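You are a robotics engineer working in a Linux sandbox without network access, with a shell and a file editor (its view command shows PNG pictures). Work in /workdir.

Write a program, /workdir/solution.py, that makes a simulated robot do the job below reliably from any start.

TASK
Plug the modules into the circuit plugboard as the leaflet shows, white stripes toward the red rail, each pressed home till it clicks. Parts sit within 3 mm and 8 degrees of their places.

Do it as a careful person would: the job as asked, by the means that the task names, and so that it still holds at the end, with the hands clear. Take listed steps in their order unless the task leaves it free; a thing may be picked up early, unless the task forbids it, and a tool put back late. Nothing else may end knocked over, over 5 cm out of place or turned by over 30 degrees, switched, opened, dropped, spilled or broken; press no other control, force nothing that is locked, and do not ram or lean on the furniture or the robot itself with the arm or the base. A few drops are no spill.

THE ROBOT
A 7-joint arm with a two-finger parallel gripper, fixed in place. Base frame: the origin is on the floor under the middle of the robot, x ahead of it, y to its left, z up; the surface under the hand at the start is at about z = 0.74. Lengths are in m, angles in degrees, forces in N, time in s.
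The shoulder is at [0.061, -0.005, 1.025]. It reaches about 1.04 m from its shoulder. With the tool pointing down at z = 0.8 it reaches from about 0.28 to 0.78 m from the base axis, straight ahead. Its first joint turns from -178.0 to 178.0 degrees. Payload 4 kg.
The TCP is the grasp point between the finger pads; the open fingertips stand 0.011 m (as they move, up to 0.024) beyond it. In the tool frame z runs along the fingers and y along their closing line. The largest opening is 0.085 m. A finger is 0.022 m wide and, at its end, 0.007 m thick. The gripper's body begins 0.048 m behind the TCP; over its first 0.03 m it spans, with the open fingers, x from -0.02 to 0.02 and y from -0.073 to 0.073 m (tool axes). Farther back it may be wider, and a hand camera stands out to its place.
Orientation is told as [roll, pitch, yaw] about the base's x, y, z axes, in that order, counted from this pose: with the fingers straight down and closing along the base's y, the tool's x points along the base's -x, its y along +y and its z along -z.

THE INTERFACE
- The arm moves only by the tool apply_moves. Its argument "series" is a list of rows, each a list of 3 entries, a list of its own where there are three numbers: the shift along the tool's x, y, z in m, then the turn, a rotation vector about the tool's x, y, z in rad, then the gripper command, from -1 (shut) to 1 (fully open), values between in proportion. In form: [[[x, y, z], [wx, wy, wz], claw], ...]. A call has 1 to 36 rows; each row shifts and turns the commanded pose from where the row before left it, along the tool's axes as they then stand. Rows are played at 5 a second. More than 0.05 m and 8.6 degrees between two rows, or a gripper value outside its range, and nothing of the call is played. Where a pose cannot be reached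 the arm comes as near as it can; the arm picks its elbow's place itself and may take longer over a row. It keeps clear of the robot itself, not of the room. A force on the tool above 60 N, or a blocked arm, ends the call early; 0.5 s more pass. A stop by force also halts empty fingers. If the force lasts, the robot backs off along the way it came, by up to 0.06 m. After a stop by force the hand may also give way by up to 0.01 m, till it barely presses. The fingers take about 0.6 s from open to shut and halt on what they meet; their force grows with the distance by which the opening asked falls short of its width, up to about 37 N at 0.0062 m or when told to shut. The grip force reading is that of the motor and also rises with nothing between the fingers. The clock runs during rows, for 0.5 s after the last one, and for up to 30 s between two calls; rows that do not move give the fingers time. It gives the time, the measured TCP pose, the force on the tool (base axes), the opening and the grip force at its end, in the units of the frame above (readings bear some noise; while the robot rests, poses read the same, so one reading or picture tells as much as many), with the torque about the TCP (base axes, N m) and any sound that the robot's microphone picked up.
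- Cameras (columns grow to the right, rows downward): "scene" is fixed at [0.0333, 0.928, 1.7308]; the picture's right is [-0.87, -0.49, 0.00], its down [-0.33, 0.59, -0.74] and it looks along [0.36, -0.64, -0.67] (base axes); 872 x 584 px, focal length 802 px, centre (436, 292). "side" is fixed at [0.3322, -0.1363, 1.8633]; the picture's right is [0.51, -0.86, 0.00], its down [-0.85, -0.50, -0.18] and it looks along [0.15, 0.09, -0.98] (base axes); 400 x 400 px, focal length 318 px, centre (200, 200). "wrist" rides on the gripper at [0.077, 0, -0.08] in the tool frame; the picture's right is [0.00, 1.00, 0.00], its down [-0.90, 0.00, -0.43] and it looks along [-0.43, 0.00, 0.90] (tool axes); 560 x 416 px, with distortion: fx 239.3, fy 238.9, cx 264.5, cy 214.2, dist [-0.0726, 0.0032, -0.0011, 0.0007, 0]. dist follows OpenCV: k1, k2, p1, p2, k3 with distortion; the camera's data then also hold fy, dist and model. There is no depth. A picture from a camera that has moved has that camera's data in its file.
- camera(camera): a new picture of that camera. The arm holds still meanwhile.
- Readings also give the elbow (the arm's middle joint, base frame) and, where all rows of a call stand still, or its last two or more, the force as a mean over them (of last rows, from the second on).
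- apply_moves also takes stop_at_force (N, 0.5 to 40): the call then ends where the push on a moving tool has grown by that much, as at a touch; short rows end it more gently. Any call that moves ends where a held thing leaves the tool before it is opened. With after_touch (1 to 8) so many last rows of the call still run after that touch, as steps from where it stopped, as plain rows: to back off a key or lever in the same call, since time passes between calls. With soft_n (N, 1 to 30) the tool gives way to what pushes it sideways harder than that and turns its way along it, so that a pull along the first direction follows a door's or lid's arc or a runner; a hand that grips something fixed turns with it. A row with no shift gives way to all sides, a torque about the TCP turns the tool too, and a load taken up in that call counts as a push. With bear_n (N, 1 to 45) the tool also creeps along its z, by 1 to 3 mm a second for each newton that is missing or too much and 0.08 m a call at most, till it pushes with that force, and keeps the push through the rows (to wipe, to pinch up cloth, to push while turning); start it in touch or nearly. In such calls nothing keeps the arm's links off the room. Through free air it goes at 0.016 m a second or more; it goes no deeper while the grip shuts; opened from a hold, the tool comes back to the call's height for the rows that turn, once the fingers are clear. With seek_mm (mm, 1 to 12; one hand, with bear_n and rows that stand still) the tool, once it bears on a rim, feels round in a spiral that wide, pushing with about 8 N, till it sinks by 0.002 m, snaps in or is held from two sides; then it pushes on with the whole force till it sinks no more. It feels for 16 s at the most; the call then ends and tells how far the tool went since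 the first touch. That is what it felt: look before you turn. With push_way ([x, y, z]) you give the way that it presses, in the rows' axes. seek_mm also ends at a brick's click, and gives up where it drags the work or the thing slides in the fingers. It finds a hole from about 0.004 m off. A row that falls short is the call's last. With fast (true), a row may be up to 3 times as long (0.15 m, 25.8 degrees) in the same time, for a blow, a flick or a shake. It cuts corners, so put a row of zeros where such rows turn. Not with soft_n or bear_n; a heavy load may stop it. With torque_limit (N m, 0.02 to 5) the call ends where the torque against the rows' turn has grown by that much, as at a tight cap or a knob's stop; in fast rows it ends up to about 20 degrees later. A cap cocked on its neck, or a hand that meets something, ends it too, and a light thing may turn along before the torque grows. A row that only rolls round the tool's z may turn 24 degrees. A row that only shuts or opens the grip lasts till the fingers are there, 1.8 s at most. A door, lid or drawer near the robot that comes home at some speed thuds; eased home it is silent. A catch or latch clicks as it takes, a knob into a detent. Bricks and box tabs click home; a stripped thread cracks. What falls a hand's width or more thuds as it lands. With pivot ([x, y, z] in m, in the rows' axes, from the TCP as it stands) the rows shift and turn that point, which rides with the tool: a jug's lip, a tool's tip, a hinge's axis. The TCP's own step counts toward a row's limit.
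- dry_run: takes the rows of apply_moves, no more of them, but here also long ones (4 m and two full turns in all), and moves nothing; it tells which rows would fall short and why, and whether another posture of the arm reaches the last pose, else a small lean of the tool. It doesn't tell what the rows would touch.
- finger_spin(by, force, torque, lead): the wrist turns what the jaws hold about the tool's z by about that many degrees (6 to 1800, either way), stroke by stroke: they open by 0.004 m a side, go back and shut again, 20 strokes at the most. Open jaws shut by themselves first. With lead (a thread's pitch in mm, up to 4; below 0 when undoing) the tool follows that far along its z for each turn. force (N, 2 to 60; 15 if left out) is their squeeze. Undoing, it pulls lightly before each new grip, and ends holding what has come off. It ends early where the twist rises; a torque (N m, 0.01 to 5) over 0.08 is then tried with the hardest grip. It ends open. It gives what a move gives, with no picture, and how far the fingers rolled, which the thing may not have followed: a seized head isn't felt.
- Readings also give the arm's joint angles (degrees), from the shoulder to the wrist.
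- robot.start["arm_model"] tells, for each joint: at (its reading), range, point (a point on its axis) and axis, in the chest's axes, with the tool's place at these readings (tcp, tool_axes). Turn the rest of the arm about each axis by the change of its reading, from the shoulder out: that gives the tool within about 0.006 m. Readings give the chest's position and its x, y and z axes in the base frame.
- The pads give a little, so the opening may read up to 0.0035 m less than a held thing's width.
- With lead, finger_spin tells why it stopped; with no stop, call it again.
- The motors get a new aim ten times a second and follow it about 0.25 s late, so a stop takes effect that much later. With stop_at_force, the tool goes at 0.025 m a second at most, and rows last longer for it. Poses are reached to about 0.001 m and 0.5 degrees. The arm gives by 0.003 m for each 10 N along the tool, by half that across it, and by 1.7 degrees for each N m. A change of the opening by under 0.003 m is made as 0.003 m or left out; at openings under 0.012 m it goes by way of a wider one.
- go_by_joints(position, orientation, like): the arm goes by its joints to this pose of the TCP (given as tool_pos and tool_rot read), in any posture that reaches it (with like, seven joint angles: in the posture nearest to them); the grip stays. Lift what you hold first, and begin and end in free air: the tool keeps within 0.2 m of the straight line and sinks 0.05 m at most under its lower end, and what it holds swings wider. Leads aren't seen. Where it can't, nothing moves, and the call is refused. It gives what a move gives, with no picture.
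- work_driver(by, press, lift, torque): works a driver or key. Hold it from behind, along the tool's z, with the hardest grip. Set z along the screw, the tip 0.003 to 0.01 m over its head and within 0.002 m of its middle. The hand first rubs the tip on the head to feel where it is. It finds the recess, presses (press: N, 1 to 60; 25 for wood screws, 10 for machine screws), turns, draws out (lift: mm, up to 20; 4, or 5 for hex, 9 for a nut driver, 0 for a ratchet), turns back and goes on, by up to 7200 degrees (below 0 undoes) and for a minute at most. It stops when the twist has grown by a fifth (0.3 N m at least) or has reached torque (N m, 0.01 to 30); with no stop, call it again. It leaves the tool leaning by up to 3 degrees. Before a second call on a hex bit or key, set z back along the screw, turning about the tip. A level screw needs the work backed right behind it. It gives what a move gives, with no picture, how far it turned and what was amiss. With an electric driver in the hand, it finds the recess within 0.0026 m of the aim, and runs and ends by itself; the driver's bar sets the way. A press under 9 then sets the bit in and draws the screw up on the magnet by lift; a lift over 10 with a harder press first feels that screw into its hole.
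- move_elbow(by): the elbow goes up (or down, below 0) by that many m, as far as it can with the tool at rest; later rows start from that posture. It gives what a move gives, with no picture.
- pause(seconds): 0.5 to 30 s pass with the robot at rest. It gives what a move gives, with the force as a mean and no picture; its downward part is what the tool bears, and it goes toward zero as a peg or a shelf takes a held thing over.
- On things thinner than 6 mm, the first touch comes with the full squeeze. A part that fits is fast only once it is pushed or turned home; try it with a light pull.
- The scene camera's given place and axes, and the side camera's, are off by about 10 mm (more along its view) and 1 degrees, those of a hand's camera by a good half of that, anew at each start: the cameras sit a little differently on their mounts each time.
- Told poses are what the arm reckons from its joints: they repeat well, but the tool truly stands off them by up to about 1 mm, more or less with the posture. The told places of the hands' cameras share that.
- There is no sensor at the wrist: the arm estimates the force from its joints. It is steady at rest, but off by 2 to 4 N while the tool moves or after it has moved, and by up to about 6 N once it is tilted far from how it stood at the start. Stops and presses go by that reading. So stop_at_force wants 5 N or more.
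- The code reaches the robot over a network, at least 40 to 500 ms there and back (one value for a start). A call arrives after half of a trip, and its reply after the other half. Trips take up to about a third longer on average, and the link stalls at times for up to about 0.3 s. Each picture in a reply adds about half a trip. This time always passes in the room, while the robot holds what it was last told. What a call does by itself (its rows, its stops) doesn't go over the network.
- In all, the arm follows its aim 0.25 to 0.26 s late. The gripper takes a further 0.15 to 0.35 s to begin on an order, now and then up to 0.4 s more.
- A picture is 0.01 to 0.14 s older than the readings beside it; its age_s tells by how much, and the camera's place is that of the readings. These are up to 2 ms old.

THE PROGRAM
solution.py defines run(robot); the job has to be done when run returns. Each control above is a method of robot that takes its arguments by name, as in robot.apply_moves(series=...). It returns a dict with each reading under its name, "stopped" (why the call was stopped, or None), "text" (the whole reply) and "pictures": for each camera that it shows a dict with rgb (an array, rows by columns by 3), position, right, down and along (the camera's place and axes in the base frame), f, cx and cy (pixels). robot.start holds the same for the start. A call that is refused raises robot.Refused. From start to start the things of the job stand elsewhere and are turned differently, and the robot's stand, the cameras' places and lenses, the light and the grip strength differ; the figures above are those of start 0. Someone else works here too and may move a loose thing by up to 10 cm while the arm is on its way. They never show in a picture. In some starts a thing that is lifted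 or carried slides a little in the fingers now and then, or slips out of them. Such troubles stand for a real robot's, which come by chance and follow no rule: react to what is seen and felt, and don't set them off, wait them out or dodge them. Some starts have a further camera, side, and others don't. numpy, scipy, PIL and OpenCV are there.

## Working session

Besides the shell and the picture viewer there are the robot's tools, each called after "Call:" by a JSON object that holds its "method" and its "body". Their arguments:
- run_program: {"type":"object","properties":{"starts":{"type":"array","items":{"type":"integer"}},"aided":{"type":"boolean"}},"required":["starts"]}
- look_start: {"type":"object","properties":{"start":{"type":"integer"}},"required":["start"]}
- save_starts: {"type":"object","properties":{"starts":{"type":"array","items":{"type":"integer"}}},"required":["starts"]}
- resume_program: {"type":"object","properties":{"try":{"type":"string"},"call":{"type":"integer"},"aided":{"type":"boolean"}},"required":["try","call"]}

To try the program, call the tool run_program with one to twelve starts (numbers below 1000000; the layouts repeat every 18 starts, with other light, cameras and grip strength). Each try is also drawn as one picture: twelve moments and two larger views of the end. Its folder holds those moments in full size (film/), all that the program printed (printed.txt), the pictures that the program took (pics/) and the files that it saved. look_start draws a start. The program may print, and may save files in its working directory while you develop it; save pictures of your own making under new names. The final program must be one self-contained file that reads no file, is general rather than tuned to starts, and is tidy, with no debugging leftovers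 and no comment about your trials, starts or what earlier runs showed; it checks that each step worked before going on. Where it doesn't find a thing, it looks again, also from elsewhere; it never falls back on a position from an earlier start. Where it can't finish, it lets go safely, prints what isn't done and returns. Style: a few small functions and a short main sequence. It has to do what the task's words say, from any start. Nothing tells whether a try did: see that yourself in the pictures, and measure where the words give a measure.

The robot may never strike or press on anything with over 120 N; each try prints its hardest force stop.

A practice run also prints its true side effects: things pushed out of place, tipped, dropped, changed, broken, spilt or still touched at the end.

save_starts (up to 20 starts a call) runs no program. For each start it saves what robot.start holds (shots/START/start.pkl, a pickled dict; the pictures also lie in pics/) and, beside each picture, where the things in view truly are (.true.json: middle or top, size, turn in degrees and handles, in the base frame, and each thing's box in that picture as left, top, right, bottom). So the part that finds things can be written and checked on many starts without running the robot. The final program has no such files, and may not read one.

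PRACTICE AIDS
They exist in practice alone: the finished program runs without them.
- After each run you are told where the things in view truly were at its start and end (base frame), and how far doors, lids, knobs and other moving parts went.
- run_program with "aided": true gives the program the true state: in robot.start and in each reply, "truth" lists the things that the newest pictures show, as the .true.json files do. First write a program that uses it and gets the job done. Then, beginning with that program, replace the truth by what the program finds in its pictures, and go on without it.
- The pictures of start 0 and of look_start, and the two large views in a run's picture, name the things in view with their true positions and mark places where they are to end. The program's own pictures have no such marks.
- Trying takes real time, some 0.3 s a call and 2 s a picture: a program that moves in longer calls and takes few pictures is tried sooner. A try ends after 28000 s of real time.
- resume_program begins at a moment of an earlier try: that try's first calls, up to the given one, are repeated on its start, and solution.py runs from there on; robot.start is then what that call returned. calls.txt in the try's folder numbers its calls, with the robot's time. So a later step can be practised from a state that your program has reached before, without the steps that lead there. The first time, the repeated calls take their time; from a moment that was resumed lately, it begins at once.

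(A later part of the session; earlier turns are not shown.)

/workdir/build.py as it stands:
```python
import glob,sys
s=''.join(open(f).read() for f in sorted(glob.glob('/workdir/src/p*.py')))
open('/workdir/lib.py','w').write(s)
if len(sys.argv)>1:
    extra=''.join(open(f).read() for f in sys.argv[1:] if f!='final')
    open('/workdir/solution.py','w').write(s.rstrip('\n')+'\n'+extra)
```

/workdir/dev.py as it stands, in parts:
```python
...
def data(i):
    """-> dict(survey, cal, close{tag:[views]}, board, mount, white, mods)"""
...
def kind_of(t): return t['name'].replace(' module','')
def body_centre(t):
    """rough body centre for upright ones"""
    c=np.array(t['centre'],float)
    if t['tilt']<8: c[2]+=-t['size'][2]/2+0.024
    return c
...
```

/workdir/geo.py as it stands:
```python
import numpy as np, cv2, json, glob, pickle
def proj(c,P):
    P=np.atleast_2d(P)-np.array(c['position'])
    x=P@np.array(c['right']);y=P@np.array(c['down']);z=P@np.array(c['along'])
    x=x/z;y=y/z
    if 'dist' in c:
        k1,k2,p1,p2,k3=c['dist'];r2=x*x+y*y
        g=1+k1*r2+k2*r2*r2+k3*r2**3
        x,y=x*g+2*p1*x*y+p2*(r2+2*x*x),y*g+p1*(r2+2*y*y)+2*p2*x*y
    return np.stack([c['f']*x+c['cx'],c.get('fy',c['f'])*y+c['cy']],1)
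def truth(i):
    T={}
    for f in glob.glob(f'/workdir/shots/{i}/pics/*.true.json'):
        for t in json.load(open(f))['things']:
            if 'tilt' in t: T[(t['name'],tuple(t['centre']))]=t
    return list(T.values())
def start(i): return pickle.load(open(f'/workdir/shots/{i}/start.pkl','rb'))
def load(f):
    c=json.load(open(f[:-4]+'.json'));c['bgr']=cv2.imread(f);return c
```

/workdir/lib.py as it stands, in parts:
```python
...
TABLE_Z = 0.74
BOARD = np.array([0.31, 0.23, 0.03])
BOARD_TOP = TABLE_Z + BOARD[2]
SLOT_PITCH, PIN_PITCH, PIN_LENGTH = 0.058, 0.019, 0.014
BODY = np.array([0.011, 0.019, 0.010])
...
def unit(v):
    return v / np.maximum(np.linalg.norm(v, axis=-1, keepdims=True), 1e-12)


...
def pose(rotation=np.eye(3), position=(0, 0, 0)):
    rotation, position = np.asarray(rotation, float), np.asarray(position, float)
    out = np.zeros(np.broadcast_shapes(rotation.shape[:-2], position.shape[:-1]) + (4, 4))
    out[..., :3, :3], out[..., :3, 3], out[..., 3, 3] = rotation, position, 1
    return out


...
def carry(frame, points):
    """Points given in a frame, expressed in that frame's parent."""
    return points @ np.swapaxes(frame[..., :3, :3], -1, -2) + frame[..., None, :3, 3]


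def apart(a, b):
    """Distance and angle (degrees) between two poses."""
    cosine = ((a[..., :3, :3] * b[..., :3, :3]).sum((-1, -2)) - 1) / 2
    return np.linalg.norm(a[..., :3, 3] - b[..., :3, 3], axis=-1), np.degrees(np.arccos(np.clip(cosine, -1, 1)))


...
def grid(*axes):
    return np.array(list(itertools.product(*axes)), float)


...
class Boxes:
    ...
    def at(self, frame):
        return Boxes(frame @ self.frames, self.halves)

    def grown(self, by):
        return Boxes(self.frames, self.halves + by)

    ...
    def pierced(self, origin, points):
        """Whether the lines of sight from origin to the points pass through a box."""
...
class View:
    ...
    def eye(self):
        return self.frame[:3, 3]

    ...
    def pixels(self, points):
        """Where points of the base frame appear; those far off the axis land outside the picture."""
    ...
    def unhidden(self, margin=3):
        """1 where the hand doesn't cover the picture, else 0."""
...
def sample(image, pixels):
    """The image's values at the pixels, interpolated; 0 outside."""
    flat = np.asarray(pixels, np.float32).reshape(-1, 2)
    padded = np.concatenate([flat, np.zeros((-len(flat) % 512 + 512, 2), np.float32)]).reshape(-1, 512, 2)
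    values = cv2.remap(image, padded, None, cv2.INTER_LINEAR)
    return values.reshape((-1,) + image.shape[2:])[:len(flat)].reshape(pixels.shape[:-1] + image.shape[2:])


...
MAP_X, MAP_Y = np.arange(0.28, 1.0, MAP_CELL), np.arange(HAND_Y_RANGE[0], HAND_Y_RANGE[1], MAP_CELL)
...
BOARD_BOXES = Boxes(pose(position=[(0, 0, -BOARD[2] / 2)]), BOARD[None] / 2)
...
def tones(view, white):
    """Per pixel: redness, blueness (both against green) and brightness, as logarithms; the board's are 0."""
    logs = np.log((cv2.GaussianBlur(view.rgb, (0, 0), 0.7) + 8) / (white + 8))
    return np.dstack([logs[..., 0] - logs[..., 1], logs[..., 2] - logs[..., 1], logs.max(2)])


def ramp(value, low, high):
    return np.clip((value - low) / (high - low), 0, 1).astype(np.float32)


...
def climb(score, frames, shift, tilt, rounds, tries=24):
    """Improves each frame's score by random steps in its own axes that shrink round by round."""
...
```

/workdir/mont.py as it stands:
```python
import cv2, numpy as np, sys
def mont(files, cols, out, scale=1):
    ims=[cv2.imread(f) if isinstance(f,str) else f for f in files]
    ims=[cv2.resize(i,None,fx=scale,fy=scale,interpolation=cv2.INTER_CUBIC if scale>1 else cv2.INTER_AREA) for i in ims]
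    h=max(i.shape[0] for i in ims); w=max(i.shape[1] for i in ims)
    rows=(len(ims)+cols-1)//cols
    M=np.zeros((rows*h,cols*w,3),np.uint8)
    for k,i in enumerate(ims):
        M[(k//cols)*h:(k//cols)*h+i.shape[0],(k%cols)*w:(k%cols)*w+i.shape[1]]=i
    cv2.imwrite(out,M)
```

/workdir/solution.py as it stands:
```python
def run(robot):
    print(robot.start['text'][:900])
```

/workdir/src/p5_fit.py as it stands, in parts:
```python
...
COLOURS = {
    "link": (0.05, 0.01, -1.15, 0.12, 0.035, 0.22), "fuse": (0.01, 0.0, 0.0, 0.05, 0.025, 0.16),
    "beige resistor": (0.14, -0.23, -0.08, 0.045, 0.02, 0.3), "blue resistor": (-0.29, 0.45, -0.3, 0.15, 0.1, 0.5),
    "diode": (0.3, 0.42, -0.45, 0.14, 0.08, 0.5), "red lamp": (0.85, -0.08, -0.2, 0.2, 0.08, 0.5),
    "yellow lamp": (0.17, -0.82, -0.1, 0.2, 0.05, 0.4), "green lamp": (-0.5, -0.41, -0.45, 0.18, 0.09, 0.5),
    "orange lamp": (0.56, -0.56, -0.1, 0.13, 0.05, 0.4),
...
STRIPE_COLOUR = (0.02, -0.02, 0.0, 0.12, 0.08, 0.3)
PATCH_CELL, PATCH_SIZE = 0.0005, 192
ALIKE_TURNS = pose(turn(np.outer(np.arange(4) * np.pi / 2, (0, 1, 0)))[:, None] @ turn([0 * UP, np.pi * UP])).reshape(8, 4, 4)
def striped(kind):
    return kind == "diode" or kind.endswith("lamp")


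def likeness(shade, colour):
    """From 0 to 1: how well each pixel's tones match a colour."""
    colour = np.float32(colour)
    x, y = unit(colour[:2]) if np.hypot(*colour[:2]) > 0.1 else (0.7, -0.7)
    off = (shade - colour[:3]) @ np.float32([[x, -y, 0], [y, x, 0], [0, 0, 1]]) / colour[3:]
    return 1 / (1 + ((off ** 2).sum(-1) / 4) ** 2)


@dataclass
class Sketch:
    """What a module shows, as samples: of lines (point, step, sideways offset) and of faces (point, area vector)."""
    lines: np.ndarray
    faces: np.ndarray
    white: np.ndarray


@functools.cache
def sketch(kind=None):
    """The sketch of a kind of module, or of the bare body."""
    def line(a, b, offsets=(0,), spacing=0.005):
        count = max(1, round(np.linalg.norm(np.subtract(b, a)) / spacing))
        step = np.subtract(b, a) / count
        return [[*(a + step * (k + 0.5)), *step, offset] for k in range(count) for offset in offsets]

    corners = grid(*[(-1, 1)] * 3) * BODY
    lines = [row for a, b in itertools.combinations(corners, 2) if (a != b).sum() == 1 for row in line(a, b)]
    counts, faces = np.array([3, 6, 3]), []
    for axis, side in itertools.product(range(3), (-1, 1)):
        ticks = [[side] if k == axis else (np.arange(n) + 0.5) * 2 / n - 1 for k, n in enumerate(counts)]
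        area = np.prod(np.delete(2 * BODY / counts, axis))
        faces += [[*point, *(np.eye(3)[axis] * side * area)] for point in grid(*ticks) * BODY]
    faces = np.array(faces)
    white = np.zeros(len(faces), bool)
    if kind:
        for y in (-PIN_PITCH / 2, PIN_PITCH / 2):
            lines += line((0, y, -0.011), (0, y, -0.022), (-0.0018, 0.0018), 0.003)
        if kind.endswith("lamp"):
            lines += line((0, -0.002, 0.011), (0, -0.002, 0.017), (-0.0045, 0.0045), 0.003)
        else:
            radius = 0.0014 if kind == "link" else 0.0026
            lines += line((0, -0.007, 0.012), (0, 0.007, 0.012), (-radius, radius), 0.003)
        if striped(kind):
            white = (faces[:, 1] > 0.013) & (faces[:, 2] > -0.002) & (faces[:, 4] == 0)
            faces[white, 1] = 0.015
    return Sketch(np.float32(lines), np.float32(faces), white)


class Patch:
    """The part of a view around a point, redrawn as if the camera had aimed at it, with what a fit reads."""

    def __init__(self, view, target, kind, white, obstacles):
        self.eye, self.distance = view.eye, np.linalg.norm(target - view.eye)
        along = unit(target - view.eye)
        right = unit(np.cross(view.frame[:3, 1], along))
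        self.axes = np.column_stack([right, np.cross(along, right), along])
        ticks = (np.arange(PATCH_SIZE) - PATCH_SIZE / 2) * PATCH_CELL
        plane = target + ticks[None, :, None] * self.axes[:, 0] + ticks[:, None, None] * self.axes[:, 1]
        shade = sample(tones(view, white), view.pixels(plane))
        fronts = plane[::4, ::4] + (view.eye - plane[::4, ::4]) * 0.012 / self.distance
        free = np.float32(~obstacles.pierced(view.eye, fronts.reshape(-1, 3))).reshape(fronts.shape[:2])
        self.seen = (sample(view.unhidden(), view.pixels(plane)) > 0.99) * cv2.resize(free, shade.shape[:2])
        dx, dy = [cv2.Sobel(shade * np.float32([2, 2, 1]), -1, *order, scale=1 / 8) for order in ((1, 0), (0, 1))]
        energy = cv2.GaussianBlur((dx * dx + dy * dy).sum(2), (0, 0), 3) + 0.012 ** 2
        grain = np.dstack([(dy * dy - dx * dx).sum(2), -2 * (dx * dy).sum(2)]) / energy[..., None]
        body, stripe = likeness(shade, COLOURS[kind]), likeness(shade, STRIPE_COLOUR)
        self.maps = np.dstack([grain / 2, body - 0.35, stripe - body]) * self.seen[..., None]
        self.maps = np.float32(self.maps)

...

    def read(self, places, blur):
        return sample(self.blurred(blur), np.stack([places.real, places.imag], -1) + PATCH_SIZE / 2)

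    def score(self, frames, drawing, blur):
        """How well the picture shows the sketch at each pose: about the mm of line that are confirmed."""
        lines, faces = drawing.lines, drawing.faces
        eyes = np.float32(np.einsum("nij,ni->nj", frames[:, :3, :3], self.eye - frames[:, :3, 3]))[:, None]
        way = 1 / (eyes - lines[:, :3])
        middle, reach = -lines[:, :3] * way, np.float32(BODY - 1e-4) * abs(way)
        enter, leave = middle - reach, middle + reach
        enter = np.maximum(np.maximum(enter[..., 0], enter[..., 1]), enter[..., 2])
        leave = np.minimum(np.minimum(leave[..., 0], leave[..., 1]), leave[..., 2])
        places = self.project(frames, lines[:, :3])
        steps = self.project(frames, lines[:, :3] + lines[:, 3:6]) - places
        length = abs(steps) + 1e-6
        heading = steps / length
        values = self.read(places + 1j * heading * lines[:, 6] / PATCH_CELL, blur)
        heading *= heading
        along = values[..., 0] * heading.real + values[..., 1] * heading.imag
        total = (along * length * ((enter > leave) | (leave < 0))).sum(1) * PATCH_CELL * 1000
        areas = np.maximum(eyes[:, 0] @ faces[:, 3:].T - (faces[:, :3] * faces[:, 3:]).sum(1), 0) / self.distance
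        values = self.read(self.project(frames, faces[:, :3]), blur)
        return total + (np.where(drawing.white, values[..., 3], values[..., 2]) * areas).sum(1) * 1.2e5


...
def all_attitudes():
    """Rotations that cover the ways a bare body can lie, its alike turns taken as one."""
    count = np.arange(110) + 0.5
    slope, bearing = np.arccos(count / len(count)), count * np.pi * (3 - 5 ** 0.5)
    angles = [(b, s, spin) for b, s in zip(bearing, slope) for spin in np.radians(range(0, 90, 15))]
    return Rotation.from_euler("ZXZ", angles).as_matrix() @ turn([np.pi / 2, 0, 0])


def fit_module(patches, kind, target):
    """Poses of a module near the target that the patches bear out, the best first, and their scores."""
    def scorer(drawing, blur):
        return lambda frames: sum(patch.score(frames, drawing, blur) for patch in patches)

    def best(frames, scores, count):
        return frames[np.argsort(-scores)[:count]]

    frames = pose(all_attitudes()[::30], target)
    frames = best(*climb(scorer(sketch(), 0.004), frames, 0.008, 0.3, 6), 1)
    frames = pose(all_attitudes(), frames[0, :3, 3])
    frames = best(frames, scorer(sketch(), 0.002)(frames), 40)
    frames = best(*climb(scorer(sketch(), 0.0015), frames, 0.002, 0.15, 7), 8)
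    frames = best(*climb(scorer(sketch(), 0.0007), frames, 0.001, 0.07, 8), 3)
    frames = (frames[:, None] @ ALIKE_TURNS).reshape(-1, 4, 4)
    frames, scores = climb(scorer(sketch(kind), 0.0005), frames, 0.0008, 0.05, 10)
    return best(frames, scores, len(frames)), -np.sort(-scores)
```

```bash
cd /workdir && python3 - <<'E'
from dev import *
for r in pickle.load(open('cache/fits.pkl','rb')):
    if r['t']['tilt']>20 and np.linalg.norm(r['d'])<.003:
        R=r['F'][:3,:3];q=Rotation.from_matrix(R).as_quat()
        print(r['t']['yaw'],r['t']['tilt'],np.degrees([np.arctan2(R[1,0],R[0,0]),np.arctan2(R[1,1],R[0,1])-np.pi/2,np.arctan2(R[1,2],R[0,2])]).round(),R[2].round(2))
E
```

```text
-96.0 90 [ 75. -89.  91.] [ 1.   -0.01 -0.03]
85.0 95 [108. -96.  84.] [ 1.    0.03 -0.07]
0.0 83 [32. -0. -1.] [-0.99  0.09  0.14]
48.0 90 [ -98.   47. -133.] [ 1.    0.03 -0.04]
-88.0 96 [ -73. -268.  -88.] [ 1.    0.02 -0.09]
180.0 105 [   9. -229.  -54.] [ 0.9   0.37 -0.21]
-176.0 90 [-135.    4. -176.] [ 1.    0.04 -0.04]
-1.0 155 [  -2. -181.   -1.] [ 0.43 -0.   -0.9 ]
-90.0 90 [  56. -137.   43.] [ 1.    0.02 -0.08]
169.0 90 [-155.  -11.  169.] [ 1.    0.03 -0.04]
101.0 90 [165. -79. 101.] [ 1.    0.03 -0.02]
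-92.0 87 [-94. -15. -15.] [-0.97 -0.23  0.05]
89.0 84 [90. 25. 24.] [-0.98  0.18  0.09]
100.0 90 [-95.  90. -90.] [ 1.   -0.   -0.04]
90.0 80 [  92. -221.  -39.] [0.97 0.19 0.17]
180.0 167 [-180.   -0.  177.] [ 0.2   0.01 -0.98]
65.0 90 [-179. -115.   65.] [1.   0.01 0.01]
89.0 90 [-142.   84.   84.] [-1.    0.02 -0.02]
-111.0 159 [-111.   69. -111.] [ 0.33 -0.   -0.94]
```

View /workdir/v/a.png

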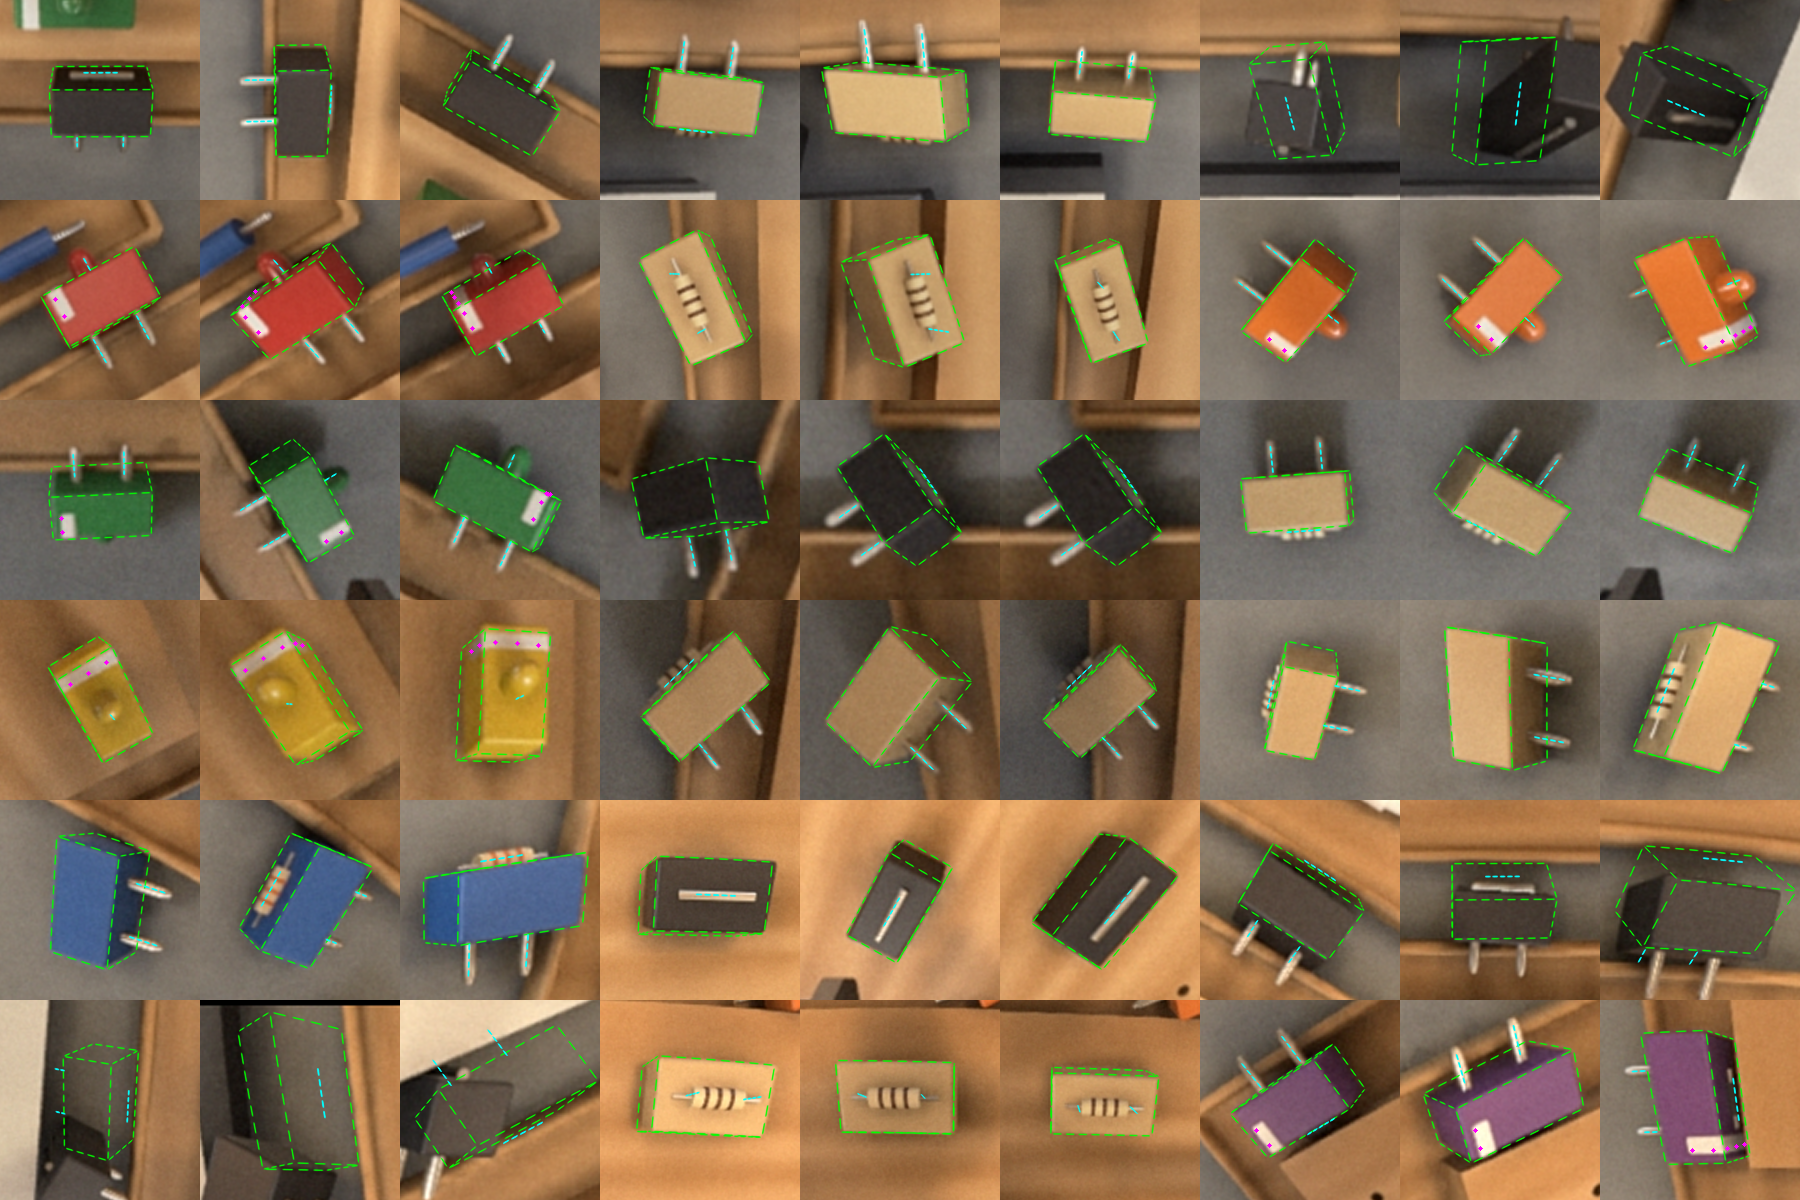

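```bash
cd /workdir && cat > t12.py <<'E'
from dev import *
R=[r for r in pickle.load(open('cache/fits.pkl','rb')) if np.linalg.norm(r['d'])<.002 and abs(r['dt'])<4]
Ds={i:data(i) for i in set(r['i'] for r in R)}
acc={}
u=np.arange(-.027,.027,.0002);U,V=np.meshgrid(u,-u)
for r in R:
    F=r['F'];g='lamp' if 'lamp' in r['k'] else r['k']
    for v in Ds[r['i']]['close'][r['tag']]:
        e=unit((np.linalg.inv(F)@[*v.eye,1])[:3])
        for name,P,w in (('top',np.stack([V,U,0*U+(.0125 if g!='lamp' else .010)],-1),e[2]),('side',np.stack([0*U,U,V],-1),abs(e[0])),('face',np.stack([0*U+.011*np.sign(e[0]),U,V],-1),abs(e[0]))):
            if w>.6:
                a=acc.setdefault((g,name),[0,0]);w=w**30
                a[0]=a[0]+w*sample(v.rgb,v.pixels(carry(F,P.reshape(-1,3)))).reshape(*U.shape,3);a[1]+=w
ims=[]
for (g,name),(a,w) in sorted(acc.items()):
    if name=='face' and g not in('lamp','diode'): continue
    im=np.uint8(a/w)[...,::-1].copy()
    for x in range(10,270,25):
        for y in range(10,270,25): cv2.circle(im,(x,y),1,(0,255,0) if x!=135 and y!=135 else (0,0,255),-1)
    cv2.putText(im,g+' '+name,(2,12),0,.45,(255,255,255));ims.append(im)
mont(ims,5,'v/a.png',1.3)
E
python3 t12.py
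```

```text
(no output)
```

View /workdir/v/a.png

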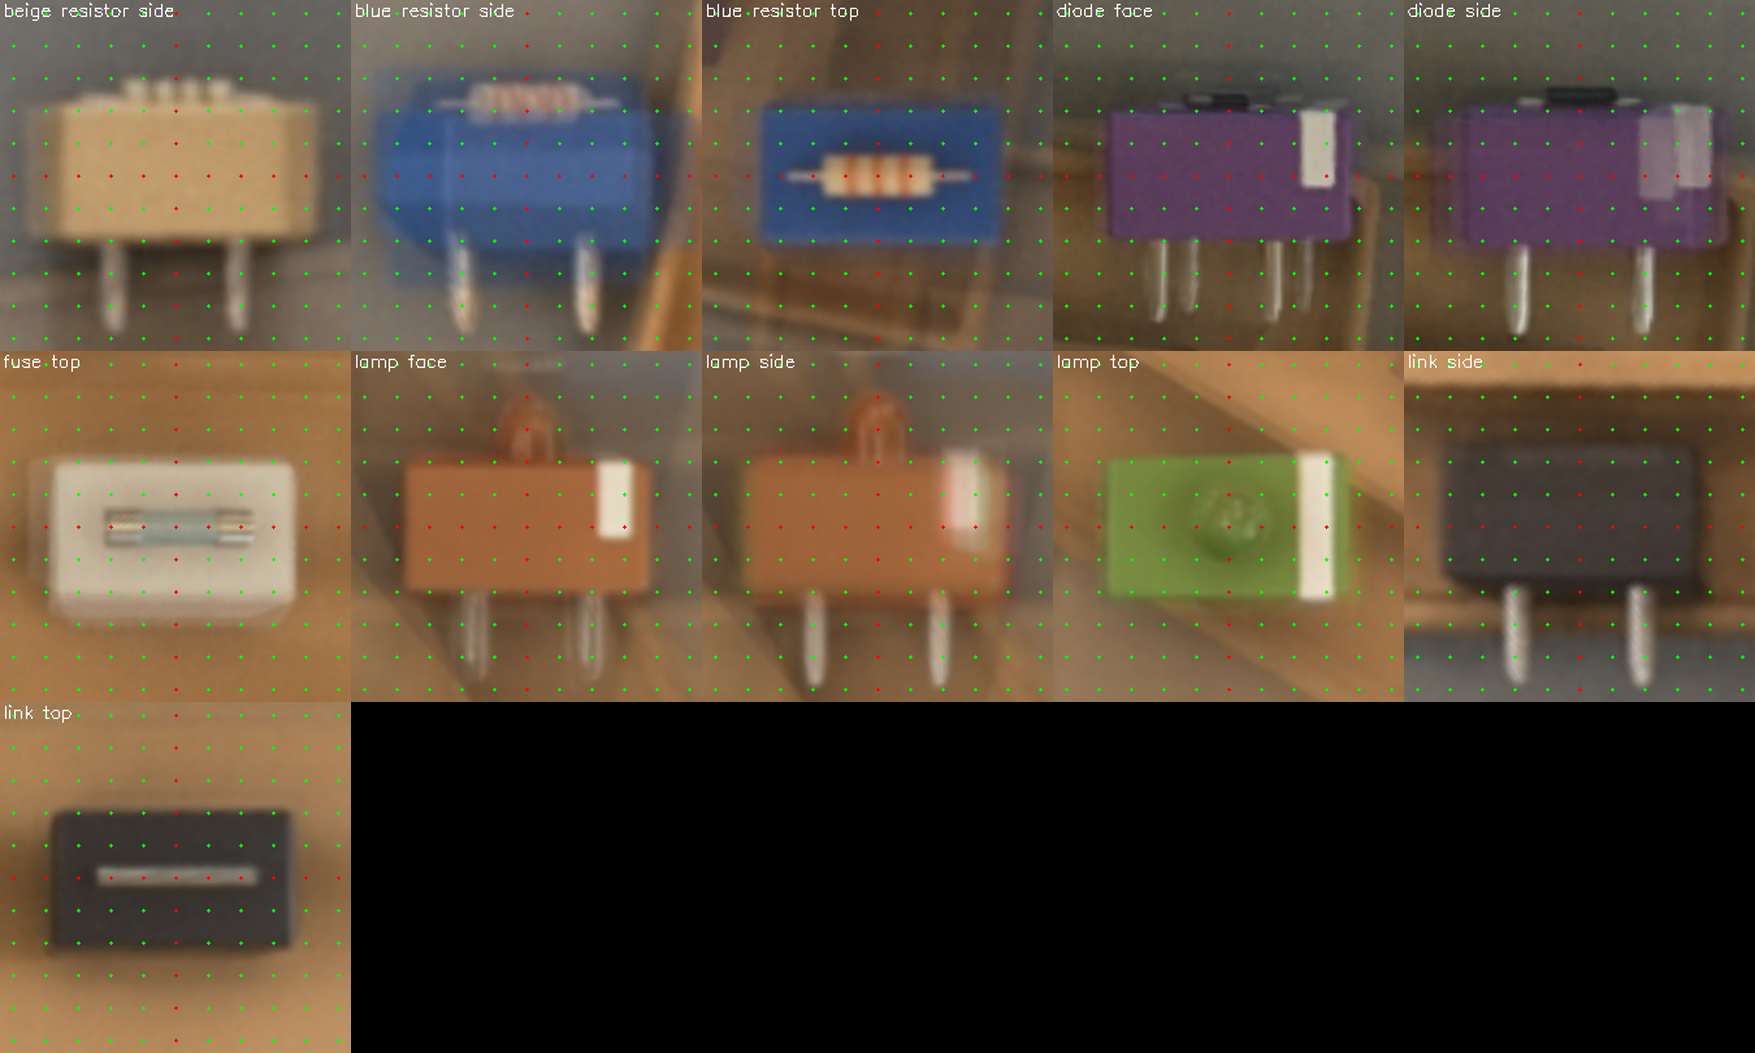

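```bash
cd /workdir && python3 - <<'E'
s=open('src/p5_fit.py').read()
a=s.index('@dataclass\nclass Sketch');b=s.index('class Patch')
s=s[:a]+'''@dataclass
class Sketch:
    """What a module shows, as samples of lines (point, step, sideways offset) and of faces (point, area vector)."""
    lines: np.ndarray
    faces: np.ndarray
    white: np.ndarray


def line_samples(a, b, radius=0.0):
    """Samples of an edge, or of both outlines of a rod."""
    count = max(1, round(np.linalg.norm(np.subtract(b, a)) / (0.003 if radius else 0.0055)))
    step = np.subtract(b, a) / count
    return [[*(a + step * (k + 0.5)), *step, offset] for k in range(count) for offset in {-radius, radius}]


def detail_lines(kind):
    """The pins, the part on top and the borders of the stripe."""
    rods = [((0, y, -0.011), (0, y, -0.022), 0.0018) for y in (-PIN_PITCH / 2, PIN_PITCH / 2)]
    if kind.endswith("lamp"):
        rods.append(((0, 0, 0.011), (0, 0, 0.017), 0.0045))
    else:
        half, radius = TOP_PARTS[kind.split()[-1]]
        rods.append(((0, -half, 0.0115), (0, half, 0.0115), radius))
    if kind.endswith("resistor"):
        rods += [((-0.002, y, 0.014), (0.002, y, 0.014), 0.0009) for y in (-0.0039, 0, 0.0039)]
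        rods += [((0, side * 0.009, 0.0115), (0, side * 0.014, 0.0115), 0.0007) for side in (-1, 1)]
    if striped(kind):
        for y in STRIPE_SPAN:
            bends = [(-BODY[0], y, -0.002), (-BODY[0], y, BODY[2]), (BODY[0], y, BODY[2]), (BODY[0], y, -0.002)]
            rods += [(a, b, 0.0) for a, b in zip(bends, bends[1:])]
    return [row for rod in rods for row in line_samples(*rod)]


@functools.cache
def sketch(kind=None):
    """The sketch of a kind of module, or of the bare body."""
    corners = grid(*[(-1, 1)] * 3) * (BODY - ROUNDING)
    lines = [row for a, b in itertools.combinations(corners, 2) if (a != b).sum() == 1 for row in line_samples(a, b)]
    counts, faces = np.array([3, 7, 3] if kind else [2, 4, 2]), []
    for axis, side in itertools.product(range(3), (-1, 1)):
        ticks = [[side] if k == axis else (np.arange(n) + 0.5) * 2 / n - 1 for k, n in enumerate(counts)]
        area = np.prod(np.delete(2 * BODY / counts, axis))
        faces += [[*point, *(np.eye(3)[axis] * side * area)] for point in grid(*ticks) * BODY]
    faces = np.array(faces)
    white = bool(kind and striped(kind)) & (faces[:, 1] > 0.01) & (faces[:, 2] > -0.002) & (faces[:, 4] == 0)
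    faces[white, 1] = (faces[white, 1] + 2 * np.mean(STRIPE_SPAN)) / 3
    return Sketch(np.float32(lines + (detail_lines(kind) if kind else [])), np.float32(faces), white)


'''+s[b:]
s=s.replace("PATCH_CELL, PATCH_SIZE =","""STRIPE_SPAN, ROUNDING = (0.0108, 0.0162), 0.0002
TOP_PARTS = {"link": (0.012, 0.0013), "fuse": (0.011, 0.0028), "resistor": (0.008, 0.0031), "diode": (0.0055, 0.002)}
PATCH_CELL, PATCH_SIZE =""")
s=s.replace("np.float32(BODY - 1e-4) * abs(way)","np.float32(BODY - ROUNDING - 1e-4) * abs(way)")
s=s.replace("along = values[..., 0] * heading.real + values[..., 1] * heading.imag","along = values[..., 0] * heading.real + values[..., 1] * heading.imag - 0.15 * (lines[:, 6] != 0)")
s=s.replace('''    @functools.cache
    def blurred(self, blur):
        maps = cv2.GaussianBlur(self.maps, (0, 0), blur / PATCH_CELL)
        return maps * np.float32([max(1, blur / 0.0007)] * 2 + [1, 1])

''','')
s=s.replace('''    def read(self, places, blur):
        return sample(self.blurred(blur), np''','''    def read(self, places, blur):
        if blur not in self.blurred:
            gain = np.float32([max(1, blur / 0.0009)] * 2 + [1, 1])
            self.blurred[blur] = cv2.GaussianBlur(self.maps, (0, 0), blur / PATCH_CELL) * gain
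        return sample(self.blurred[blur], np''')
s=s.replace("self.maps = np.float32(self.maps)","self.maps, self.blurred = np.float32(self.maps), {}")
a=s.index('def fit_module')
s=s[:a]+'''def distinct(frames, scores, count, turns):
    """The best poses that differ from each other by more than one of the turns, and their scores."""
    order, kept = np.argsort(-scores), []
    while len(order) and len(kept) < count:
        kept.append(order[0])
        distance, angle = apart(frames[order, None], frames[order[0]] @ turns)
        order = order[((distance > 0.003) | (angle > 14)).all(1)]
    return frames[kept], scores[kept]


def fit_module(patches, kind, target):
    """Poses of a module near the target that the patches bear out, the best first, and their scores."""
    def scorer(drawing, blur):
        def score(frames):
            sunk = np.maximum(TABLE_Z - 0.001 - frames[:, 2, 3] + abs(frames[:, 2, :3]) @ BODY, 0)
            return sum(patch.score(frames, drawing, blur) - 1e4 * sunk for patch in patches)
        return score

    offsets = grid(*[(-0.005, 0, 0.005)] * 3)[1::2] * (1, 1, 1.5)
    frames = pose(all_attitudes()[:, None], target + offsets).reshape(-1, 4, 4)
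    frames = frames[np.argsort(-scorer(sketch(), 0.002)(frames))[:160]]
    frames, _ = distinct(*climb(scorer(sketch(), 0.0014), frames, 0.003, 0.15, 7, 12), 24, ALIKE_TURNS)
    frames, _ = distinct(*climb(scorer(sketch(), 0.0008), frames, 0.0015, 0.08, 8, 16), 5, ALIKE_TURNS)
    frames = (frames[:, None] @ ALIKE_TURNS).reshape(-1, 4, 4)
    frames, _ = distinct(*climb(scorer(sketch(kind), 0.0006), frames, 0.001, 0.07, 7, 12), 5, same_turns(kind))
    return distinct(*climb(scorer(sketch(kind), 0.0004), frames, 0.0006, 0.04, 14, 32), 5, same_turns(kind))


# ---------------------------------------------------------------- spotting modules

def spot_modules(views, white, board):
    """For each kind, the places where the views show a blob of its colour, with their strengths, the best first."""
    xs, ys, heights = MAP_X[::2], MAP_Y[::2], TABLE_Z + np.array([0.012, 0.022, 0.033, 0.043])
    cells = np.stack(np.broadcast_arrays(xs, ys[:, None], heights[:, None, None]), -1)
    total, weights = np.zeros(cells.shape[:3] + (len(COLOURS),), np.float32), np.full(cells.shape[:3], 1e-3, np.float32)
    for view in views:
        weight = ramp(unit(view.eye - cells)[..., 2], 0.65, 0.9)
        weight[weight > 0] *= sample(view.unhidden(), view.pixels(cells[weight > 0])) > 0.99
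        weight[weight > 0] *= ~BOARD_BOXES.at(board).grown(0.001).pierced(view.eye, cells[weight > 0])
        shade = sample(tones(view, white), view.pixels(cells[weight > 0]))
        total[weight > 0] += np.stack([likeness(shade, colour) for colour in COLOURS.values()], -1) * weight[weight > 0, None]
        weights += weight
    spots = {}
    for kind, charts in zip(COLOURS, np.moveaxis(total / weights[..., None], -1, 0).copy()):
        blobs = np.array([cv2.GaussianBlur(cv2.medianBlur(chart, 5), (0, 0), 1.2) - cv2.GaussianBlur(chart, (0, 0), 5)
                          for chart in charts])
        peaks = (blobs == ndimage.maximum_filter(blobs, (7, 11, 11))) & (blobs > 0.1)
        spots[kind] = sorted(zip(blobs[peaks], cells[peaks]), key=lambda spot: -spot[0])
    return spots
'''
s=s.replace('''def likeness(''','''def same_turns(kind):
    """The turns that leave a module as it was."""
    return ALIKE_TURNS[:1 if striped(kind) else 2]


def likeness(''')
open('src/p5_fit.py','w').write(s)
E
python3 build.py; cat >> dev.py <<'E'
def spots_of(i,D):
    c=f'cache/spots{i}.pkl'
    if not os.path.exists(c): pickle.dump(spot_modules(D['survey'],D['white'],D['board']),open(c,'wb'))
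    return pickle.load(open(c,'rb'))
E
cat > t10.py <<'E'
from dev import *
os.system('rm -f cache/spots*');E=[]
for i in range(18):
    D=data(i);t0=time.time();sp=spots_of(i,D);s=f'{i:2d} {time.time()-t0:.1f}'
    for k in COLOURS:
        V=np.array([a for a,b in sp[k]]);P=np.array([b for a,b in sp[k]])
        ok=(abs(P[:,1]-D['board'][1,3])<.56)&(P[:,0]<D['board'][0,3]+.23);V=V[ok];P=P[ok]
        T=np.array([body_centre(t) for t in D['mods'].values() if kind_of(t)==k])
        d=np.linalg.norm((P[:,None]-T)[...,:2],axis=-1)
        tv=[V[d[:,n]<.022].max(initial=0) for n in range(len(T))];fv=V[d.min(1)>.03]
        E+=[P[(d[:,n]<.022).argmax()]-T[n] for n in range(len(T)) if tv[n]]
        s+=f" {k[:3]} {min(tv):.2f}/{fv.max(initial=0):.2f}"+(f"*{(fv>min(tv)).sum()}" if fv.max(initial=0)>min(tv) else '  ')
    print(s)
E=np.array(E);print(E.mean(0),E.std(0),abs(E).max(0))
E
python3 t10.py
```

```text
 0 0.7 lin 0.00/0.52*20 fus 0.51/0.50   bei 0.55/0.24   blu 0.38/0.30   dio 0.55/0.00   red 0.64/0.00   yel 0.57/0.00   gre 0.62/0.00   ora 0.60/0.00  
 1 0.7 lin 0.44/0.29   fus 0.55/0.51   bei 0.18/0.21*1 blu 0.42/0.36   dio 0.57/0.00   red 0.62/0.00   yel 0.54/0.00   gre 0.56/0.00   ora 0.36/0.00  
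 2 0.6 lin 0.39/0.32   fus 0.53/0.49   bei 0.51/0.24   blu 0.47/0.35   dio 0.62/0.00   red 0.60/0.00   yel 0.60/0.00   gre 0.64/0.00   ora 0.57/0.00  
 3 0.7 lin 0.51/0.33   fus 0.54/0.49   bei 0.56/0.27   blu 0.46/0.43   dio 0.60/0.00   red 0.64/0.00   yel 0.54/0.00   gre 0.63/0.00   ora 0.45/0.00  
 4 0.7 lin 0.40/0.38   fus 0.53/0.49   bei 0.41/0.38   blu 0.46/0.33   dio 0.62/0.00   red 0.64/0.00   yel 0.59/0.00   gre 0.65/0.00   ora 0.50/0.00  
 5 0.6 lin 0.43/0.32   fus 0.59/0.49   bei 0.59/0.27   blu 0.46/0.17   dio 0.59/0.00   red 0.63/0.00   yel 0.59/0.00   gre 0.63/0.00   ora 0.63/0.00  
 6 0.7 lin 0.21/0.31*4 fus 0.51/0.48   bei 0.38/0.27   blu 0.52/0.41   dio 0.53/0.00   red 0.63/0.00   yel 0.55/0.13   gre 0.62/0.00   ora 0.41/0.00  
 7 0.7 lin 0.46/0.29   fus 0.56/0.51   bei 0.45/0.25   blu 0.46/0.38   dio 0.61/0.00   red 0.60/0.00   yel 0.52/0.00   gre 0.59/0.00   ora 0.44/0.00  
 8 0.7 lin 0.47/0.36   fus 0.49/0.52*1 bei 0.42/0.27   blu 0.42/0.47*2 dio 0.51/0.00   red 0.63/0.00   yel 0.55/0.51   gre 0.52/0.00   ora 0.35/0.00  
 9 0.6 lin 0.26/0.42*5 fus 0.54/0.51   bei 0.34/0.27   blu 0.51/0.33   dio 0.64/0.00   red 0.63/0.00   yel 0.57/0.00   gre 0.65/0.00   ora 0.54/0.00  
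10 0.7 lin 0.46/0.38   fus 0.55/0.50   bei 0.59/0.23   blu 0.51/0.42   dio 0.58/0.00   red 0.61/0.13   yel 0.54/0.00   gre 0.64/0.00   ora 0.45/0.00  
11 0.7 lin 0.47/0.40   fus 0.53/0.47   bei 0.47/0.26   blu 0.48/0.36   dio 0.61/0.00   red 0.61/0.15   yel 0.54/0.00   gre 0.61/0.00   ora 0.44/0.00  
12 0.7 lin 0.49/0.31   fus 0.57/0.50   bei 0.56/0.18   blu 0.50/0.25   dio 0.61/0.00   red 0.63/0.20   yel 0.54/0.00   gre 0.63/0.00   ora 0.48/0.00  
13 0.7 lin 0.37/0.45*2 fus 0.51/0.49   bei 0.47/0.46   blu 0.41/0.28   dio 0.55/0.00   red 0.63/0.00   yel 0.58/0.00   gre 0.64/0.00   ora 0.37/0.00  
14 0.7 lin 0.43/0.31   fus 0.50/0.49   bei 0.42/0.17   blu 0.45/0.30   dio 0.60/0.00   red 0.63/0.14   yel 0.54/0.00   gre 0.59/0.00   ora 0.41/0.00  
15 0.7 lin 0.46/0.53*2 fus 0.58/0.48   bei 0.51/0.21   blu 0.42/0.43*1 dio 0.59/0.00   red 0.64/0.00   yel 0.54/0.48   gre 0.64/0.00   ora 0.55/0.00  
16 0.7 lin 0.44/0.34   fus 0.54/0.51   bei 0.47/0.17   blu 0.41/0.43*1 dio 0.58/0.00   red 0.63/0.00   yel 0.51/0.00   gre 0.65/0.00   ora 0.45/0.00  
17 0.6 lin 0.45/0.40   fus 0.62/0.48   bei 0.50/0.39   blu 0.44/0.48*1 dio 0.61/0.00   red 0.64/0.00   yel 0.51/0.52*1 gre 0.65/0.00   ora 0.48/0.00  
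[-0.0006  0.0006  0.0059] [0.0051 0.0038 0.0073] [0.015 0.019 0.032]
```

```bash
cd /workdir && ls src cache | head -20 && sed -n '/spotting modules/,$p' src/p5_fit.py && python3 - <<'E'
from dev import *
D=data(0);sp=spots_of(0,D)
for a,b in sp['link'][:8]: print(round(float(a),2),b)
print([t['centre'] for t in D['mods'].values() if kind_of(t)=='link'])
E
```

```text
cache:
cal0.pkl
cal1.pkl
cal10.pkl
cal11.pkl
cal12.pkl
cal13.pkl
cal14.pkl
cal15.pkl
cal16.pkl
cal17.pkl
cal2.pkl
cal3.pkl
cal4.pkl
cal5.pkl
cal6.pkl
cal7.pkl
cal8.pkl
cal9.pkl
ch0.pkl
# ---------------------------------------------------------------- spotting modules

def spot_modules(views, white, board):
    """For each kind, the places where the views show a blob of its colour, with their strengths, the best first."""
    xs, ys, heights = MAP_X[::2], MAP_Y[::2], TABLE_Z + np.array([0.012, 0.022, 0.033, 0.043])
    cells = np.stack(np.broadcast_arrays(xs, ys[:, None], heights[:, None, None]), -1)
    total, weights = np.zeros(cells.shape[:3] + (len(COLOURS),), np.float32), np.full(cells.shape[:3], 1e-3, np.float32)
    for view in views:
        weight = ramp(unit(view.eye - cells)[..., 2], 0.65, 0.9)
        weight[weight > 0] *= sample(view.unhidden(), view.pixels(cells[weight > 0])) > 0.99
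        weight[weight > 0] *= ~BOARD_BOXES.at(board).grown(0.001).pierced(view.eye, cells[weight > 0])
        shade = sample(tones(view, white), view.pixels(cells[weight > 0]))
        total[weight > 0] += np.stack([likeness(shade, colour) for colour in COLOURS.values()], -1) * weight[weight > 0, None]
        weights += weight
    spots = {}
    for kind, charts in zip(COLOURS, np.moveaxis(total / weights[..., None], -1, 0).copy()):
        blobs = np.array([cv2.GaussianBlur(cv2.medianBlur(chart, 5), (0, 0), 1.2) - cv2.GaussianBlur(chart, (0, 0), 5)
                          for chart in charts])
        peaks = (blobs == ndimage.maximum_filter(blobs, (7, 11, 11))) & (blobs > 0.1)
        spots[kind] = sorted(zip(blobs[peaks], cells[peaks]), key=lambda spot: -spot[0])
    return spots
0.55 [ 0.604 -0.468  0.762]
0.52 [0.536 0.148 0.752]
0.47 [ 0.6   -0.352  0.773]
0.44 [ 0.536 -0.188  0.752]
0.39 [ 0.596 -0.184  0.752]
0.39 [0.632 0.148 0.762]
0.38 [0.688 0.152 0.752]
0.35 [0.6   0.832 0.783]
[[0.595, -0.35, 0.765], [0.568, -0.205, 0.759], [0.605, -0.471, 0.756]]
```

```bash
cd /workdir && python3 - <<'E'
s=open('src/p5_fit.py').read()
a=s.index('def spot_modules')
s=s[:a]+'''def spot_modules(views, white, board):
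    """For each kind, the places where the views show a blob of its colour, with their strengths, the best first."""
    cells = np.stack(np.broadcast_arrays(MAP_X[::2], MAP_Y[::2, None], np.reshape([0.012, 0.022, 0.031], (3, 1, 1))), -1)
    aboard = (abs((cells - board[:3, 3]) @ board[:3, :2]) < BOARD[:2] / 2 - 0.004).all(-1)
    cells[..., 2] += np.where(aboard, BOARD_TOP, TABLE_Z)
    total, weights = np.zeros(aboard.shape + (len(COLOURS),), np.float32), np.full(aboard.shape, 0.05, np.float32)
    for view in views:
        weight = ramp(unit(view.eye - cells)[..., 2], 0.65, 0.9)
        near = weight > 0
        pixels = view.pixels(cells[near])
        behind = view.eye + (cells[near] - view.eye) * 1.3
        weight[near] *= (sample(view.unhidden(), pixels) > 0.99) & (
            aboard[near] | ~BOARD_BOXES.at(board).grown(0.001).pierced(view.eye, behind))
        shade = sample(tones(view, white), pixels)
        total[near] += np.stack([likeness(shade, colour) for colour in COLOURS.values()], -1) * weight[near, None]
        weights += weight
    spots = {}
    for kind, charts in zip(COLOURS, np.moveaxis(total / weights[..., None], -1, 0).copy()):
        if kind == "fuse":
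            charts[aboard] = 0
        blobs = np.array([cv2.GaussianBlur(cv2.medianBlur(chart, 5), (0, 0), 1.2) - cv2.GaussianBlur(chart, (0, 0), 5)
                          for chart in charts])
        peaks = (blobs == ndimage.maximum_filter(blobs, (5, 11, 11))) & (blobs > 0.1)
        spots[kind] = sorted(zip(blobs[peaks], cells[peaks]), key=lambda spot: -spot[0])
    return spots
'''
open('src/p5_fit.py','w').write(s)
E
python3 build.py; python3 t10.py
```

```text
 0 0.7 lin 0.00/0.52*18 fus 0.47/0.47*1 bei 0.48/0.24   blu 0.37/0.29   dio 0.49/0.00   red 0.63/0.00   yel 0.51/0.00   gre 0.59/0.00   ora 0.59/0.00  
 1 0.7 lin 0.42/0.29   fus 0.54/0.36   bei 0.17/0.20*1 blu 0.40/0.35   dio 0.54/0.00   red 0.60/0.00   yel 0.51/0.00   gre 0.54/0.00   ora 0.33/0.00  
 2 0.6 lin 0.37/0.28   fus 0.50/0.43   bei 0.48/0.24   blu 0.46/0.33   dio 0.59/0.00   red 0.59/0.00   yel 0.58/0.00   gre 0.63/0.00   ora 0.56/0.00  
 3 0.6 lin 0.47/0.31   fus 0.46/0.41   bei 0.54/0.26   blu 0.46/0.42   dio 0.55/0.00   red 0.62/0.00   yel 0.51/0.00   gre 0.62/0.00   ora 0.42/0.00  
 4 0.6 lin 0.40/0.37   fus 0.47/0.40   bei 0.40/0.37   blu 0.46/0.32   dio 0.56/0.00   red 0.62/0.00   yel 0.57/0.00   gre 0.64/0.00   ora 0.51/0.00  
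 5 0.6 lin 0.43/0.28   fus 0.54/0.39   bei 0.58/0.27   blu 0.45/0.17   dio 0.57/0.00   red 0.62/0.00   yel 0.57/0.00   gre 0.62/0.00   ora 0.61/0.00  
 6 0.6 lin 0.21/0.30*4 fus 0.47/0.30   bei 0.37/0.26   blu 0.51/0.40   dio 0.51/0.00   red 0.61/0.00   yel 0.54/0.13   gre 0.60/0.00   ora 0.38/0.00  
 7 0.6 lin 0.41/0.27   fus 0.50/0.45   bei 0.32/0.25   blu 0.45/0.37   dio 0.58/0.00   red 0.59/0.00   yel 0.49/0.00   gre 0.58/0.00   ora 0.39/0.00  
 8 0.6 lin 0.38/0.36   fus 0.47/0.39   bei 0.40/0.27   blu 0.40/0.46*2 dio 0.48/0.00   red 0.61/0.00   yel 0.54/0.49   gre 0.51/0.00   ora 0.32/0.00  
 9 0.6 lin 0.26/0.43*5 fus 0.52/0.40   bei 0.34/0.26   blu 0.47/0.32   dio 0.59/0.00   red 0.59/0.00   yel 0.48/0.00   gre 0.61/0.00   ora 0.55/0.00  
10 0.6 lin 0.41/0.37   fus 0.52/0.41   bei 0.58/0.23   blu 0.50/0.41   dio 0.55/0.00   red 0.59/0.13   yel 0.53/0.00   gre 0.63/0.00   ora 0.45/0.00  
11 0.6 lin 0.41/0.38   fus 0.47/0.43   bei 0.46/0.26   blu 0.46/0.35   dio 0.58/0.00   red 0.59/0.16   yel 0.52/0.00   gre 0.60/0.00   ora 0.41/0.00  
12 0.6 lin 0.44/0.26   fus 0.47/0.47*1 bei 0.54/0.18   blu 0.48/0.27   dio 0.53/0.00   red 0.61/0.24   yel 0.51/0.00   gre 0.62/0.00   ora 0.46/0.00  
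13 0.6 lin 0.37/0.46*1 fus 0.51/0.36   bei 0.45/0.45   blu 0.41/0.27   dio 0.50/0.00   red 0.58/0.00   yel 0.54/0.00   gre 0.63/0.00   ora 0.30/0.00  
14 0.6 lin 0.36/0.30   fus 0.48/0.46   bei 0.40/0.16   blu 0.44/0.29   dio 0.55/0.00   red 0.60/0.16   yel 0.53/0.00   gre 0.58/0.00   ora 0.37/0.00  
15 0.6 lin 0.40/0.57*5 fus 0.47/0.42   bei 0.49/0.21   blu 0.42/0.42*1 dio 0.56/0.00   red 0.62/0.00   yel 0.50/0.46   gre 0.63/0.00   ora 0.52/0.00  
16 0.6 lin 0.40/0.36   fus 0.53/0.37   bei 0.42/0.17   blu 0.37/0.42*1 dio 0.56/0.00   red 0.57/0.00   yel 0.48/0.00   gre 0.64/0.00   ora 0.45/0.00  
17 0.6 lin 0.40/0.39   fus 0.62/0.41   bei 0.48/0.39   blu 0.43/0.46*1 dio 0.60/0.00   red 0.62/0.00   yel 0.49/0.49*1 gre 0.64/0.00   ora 0.46/0.00  
[-0.0014  0.0007  0.0015] [0.0056 0.0038 0.0066] [0.013 0.017 0.02 ]
```

```bash
cd /workdir && cat > t13.py <<'E'
from dev import *
ims=[]
for i in (0,15):
    D=data(i);sp=spots_of(i,D)
    for a,b in sp['link'][:7]: print(round(float(a),2),b)
    for k in (1,2,9,10):
        v=D['survey'][k];L=likeness(tones(v,D['white']),COLOURS['link'])*v.unhidden()
        im=np.uint8(v.rgb[...,::-1]*.8);im[...,2]=np.maximum(im[...,2],np.uint8(L*255));im=im.copy()
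        for a,b in sp['link'][:7]: cv2.circle(im,tuple(np.int32(v.pixels(b))),6,(0,255,0),1)
        ims.append(im[:330])
mont(ims,4,'v/a.png',.85)
E
python3 t13.py
```

```text
0.54 [ 0.608 -0.464  0.771]
0.52 [0.532 0.148 0.752]
0.5 [0.64  0.148 0.752]
0.49 [0.688 0.148 0.752]
0.46 [ 0.596 -0.352  0.771]
0.44 [ 0.544 -0.188  0.762]
0.4 [ 0.596 -0.184  0.752]
0.57 [ 0.604 -0.108  0.752]
0.46 [ 0.788 -0.048  0.762]
0.46 [ 0.592 -0.252  0.762]
0.45 [0.788 0.116 0.762]
0.43 [0.784 0.036 0.771]
0.41 [0.788 0.16  0.762]
0.41 [ 0.6   -0.184  0.771]
```

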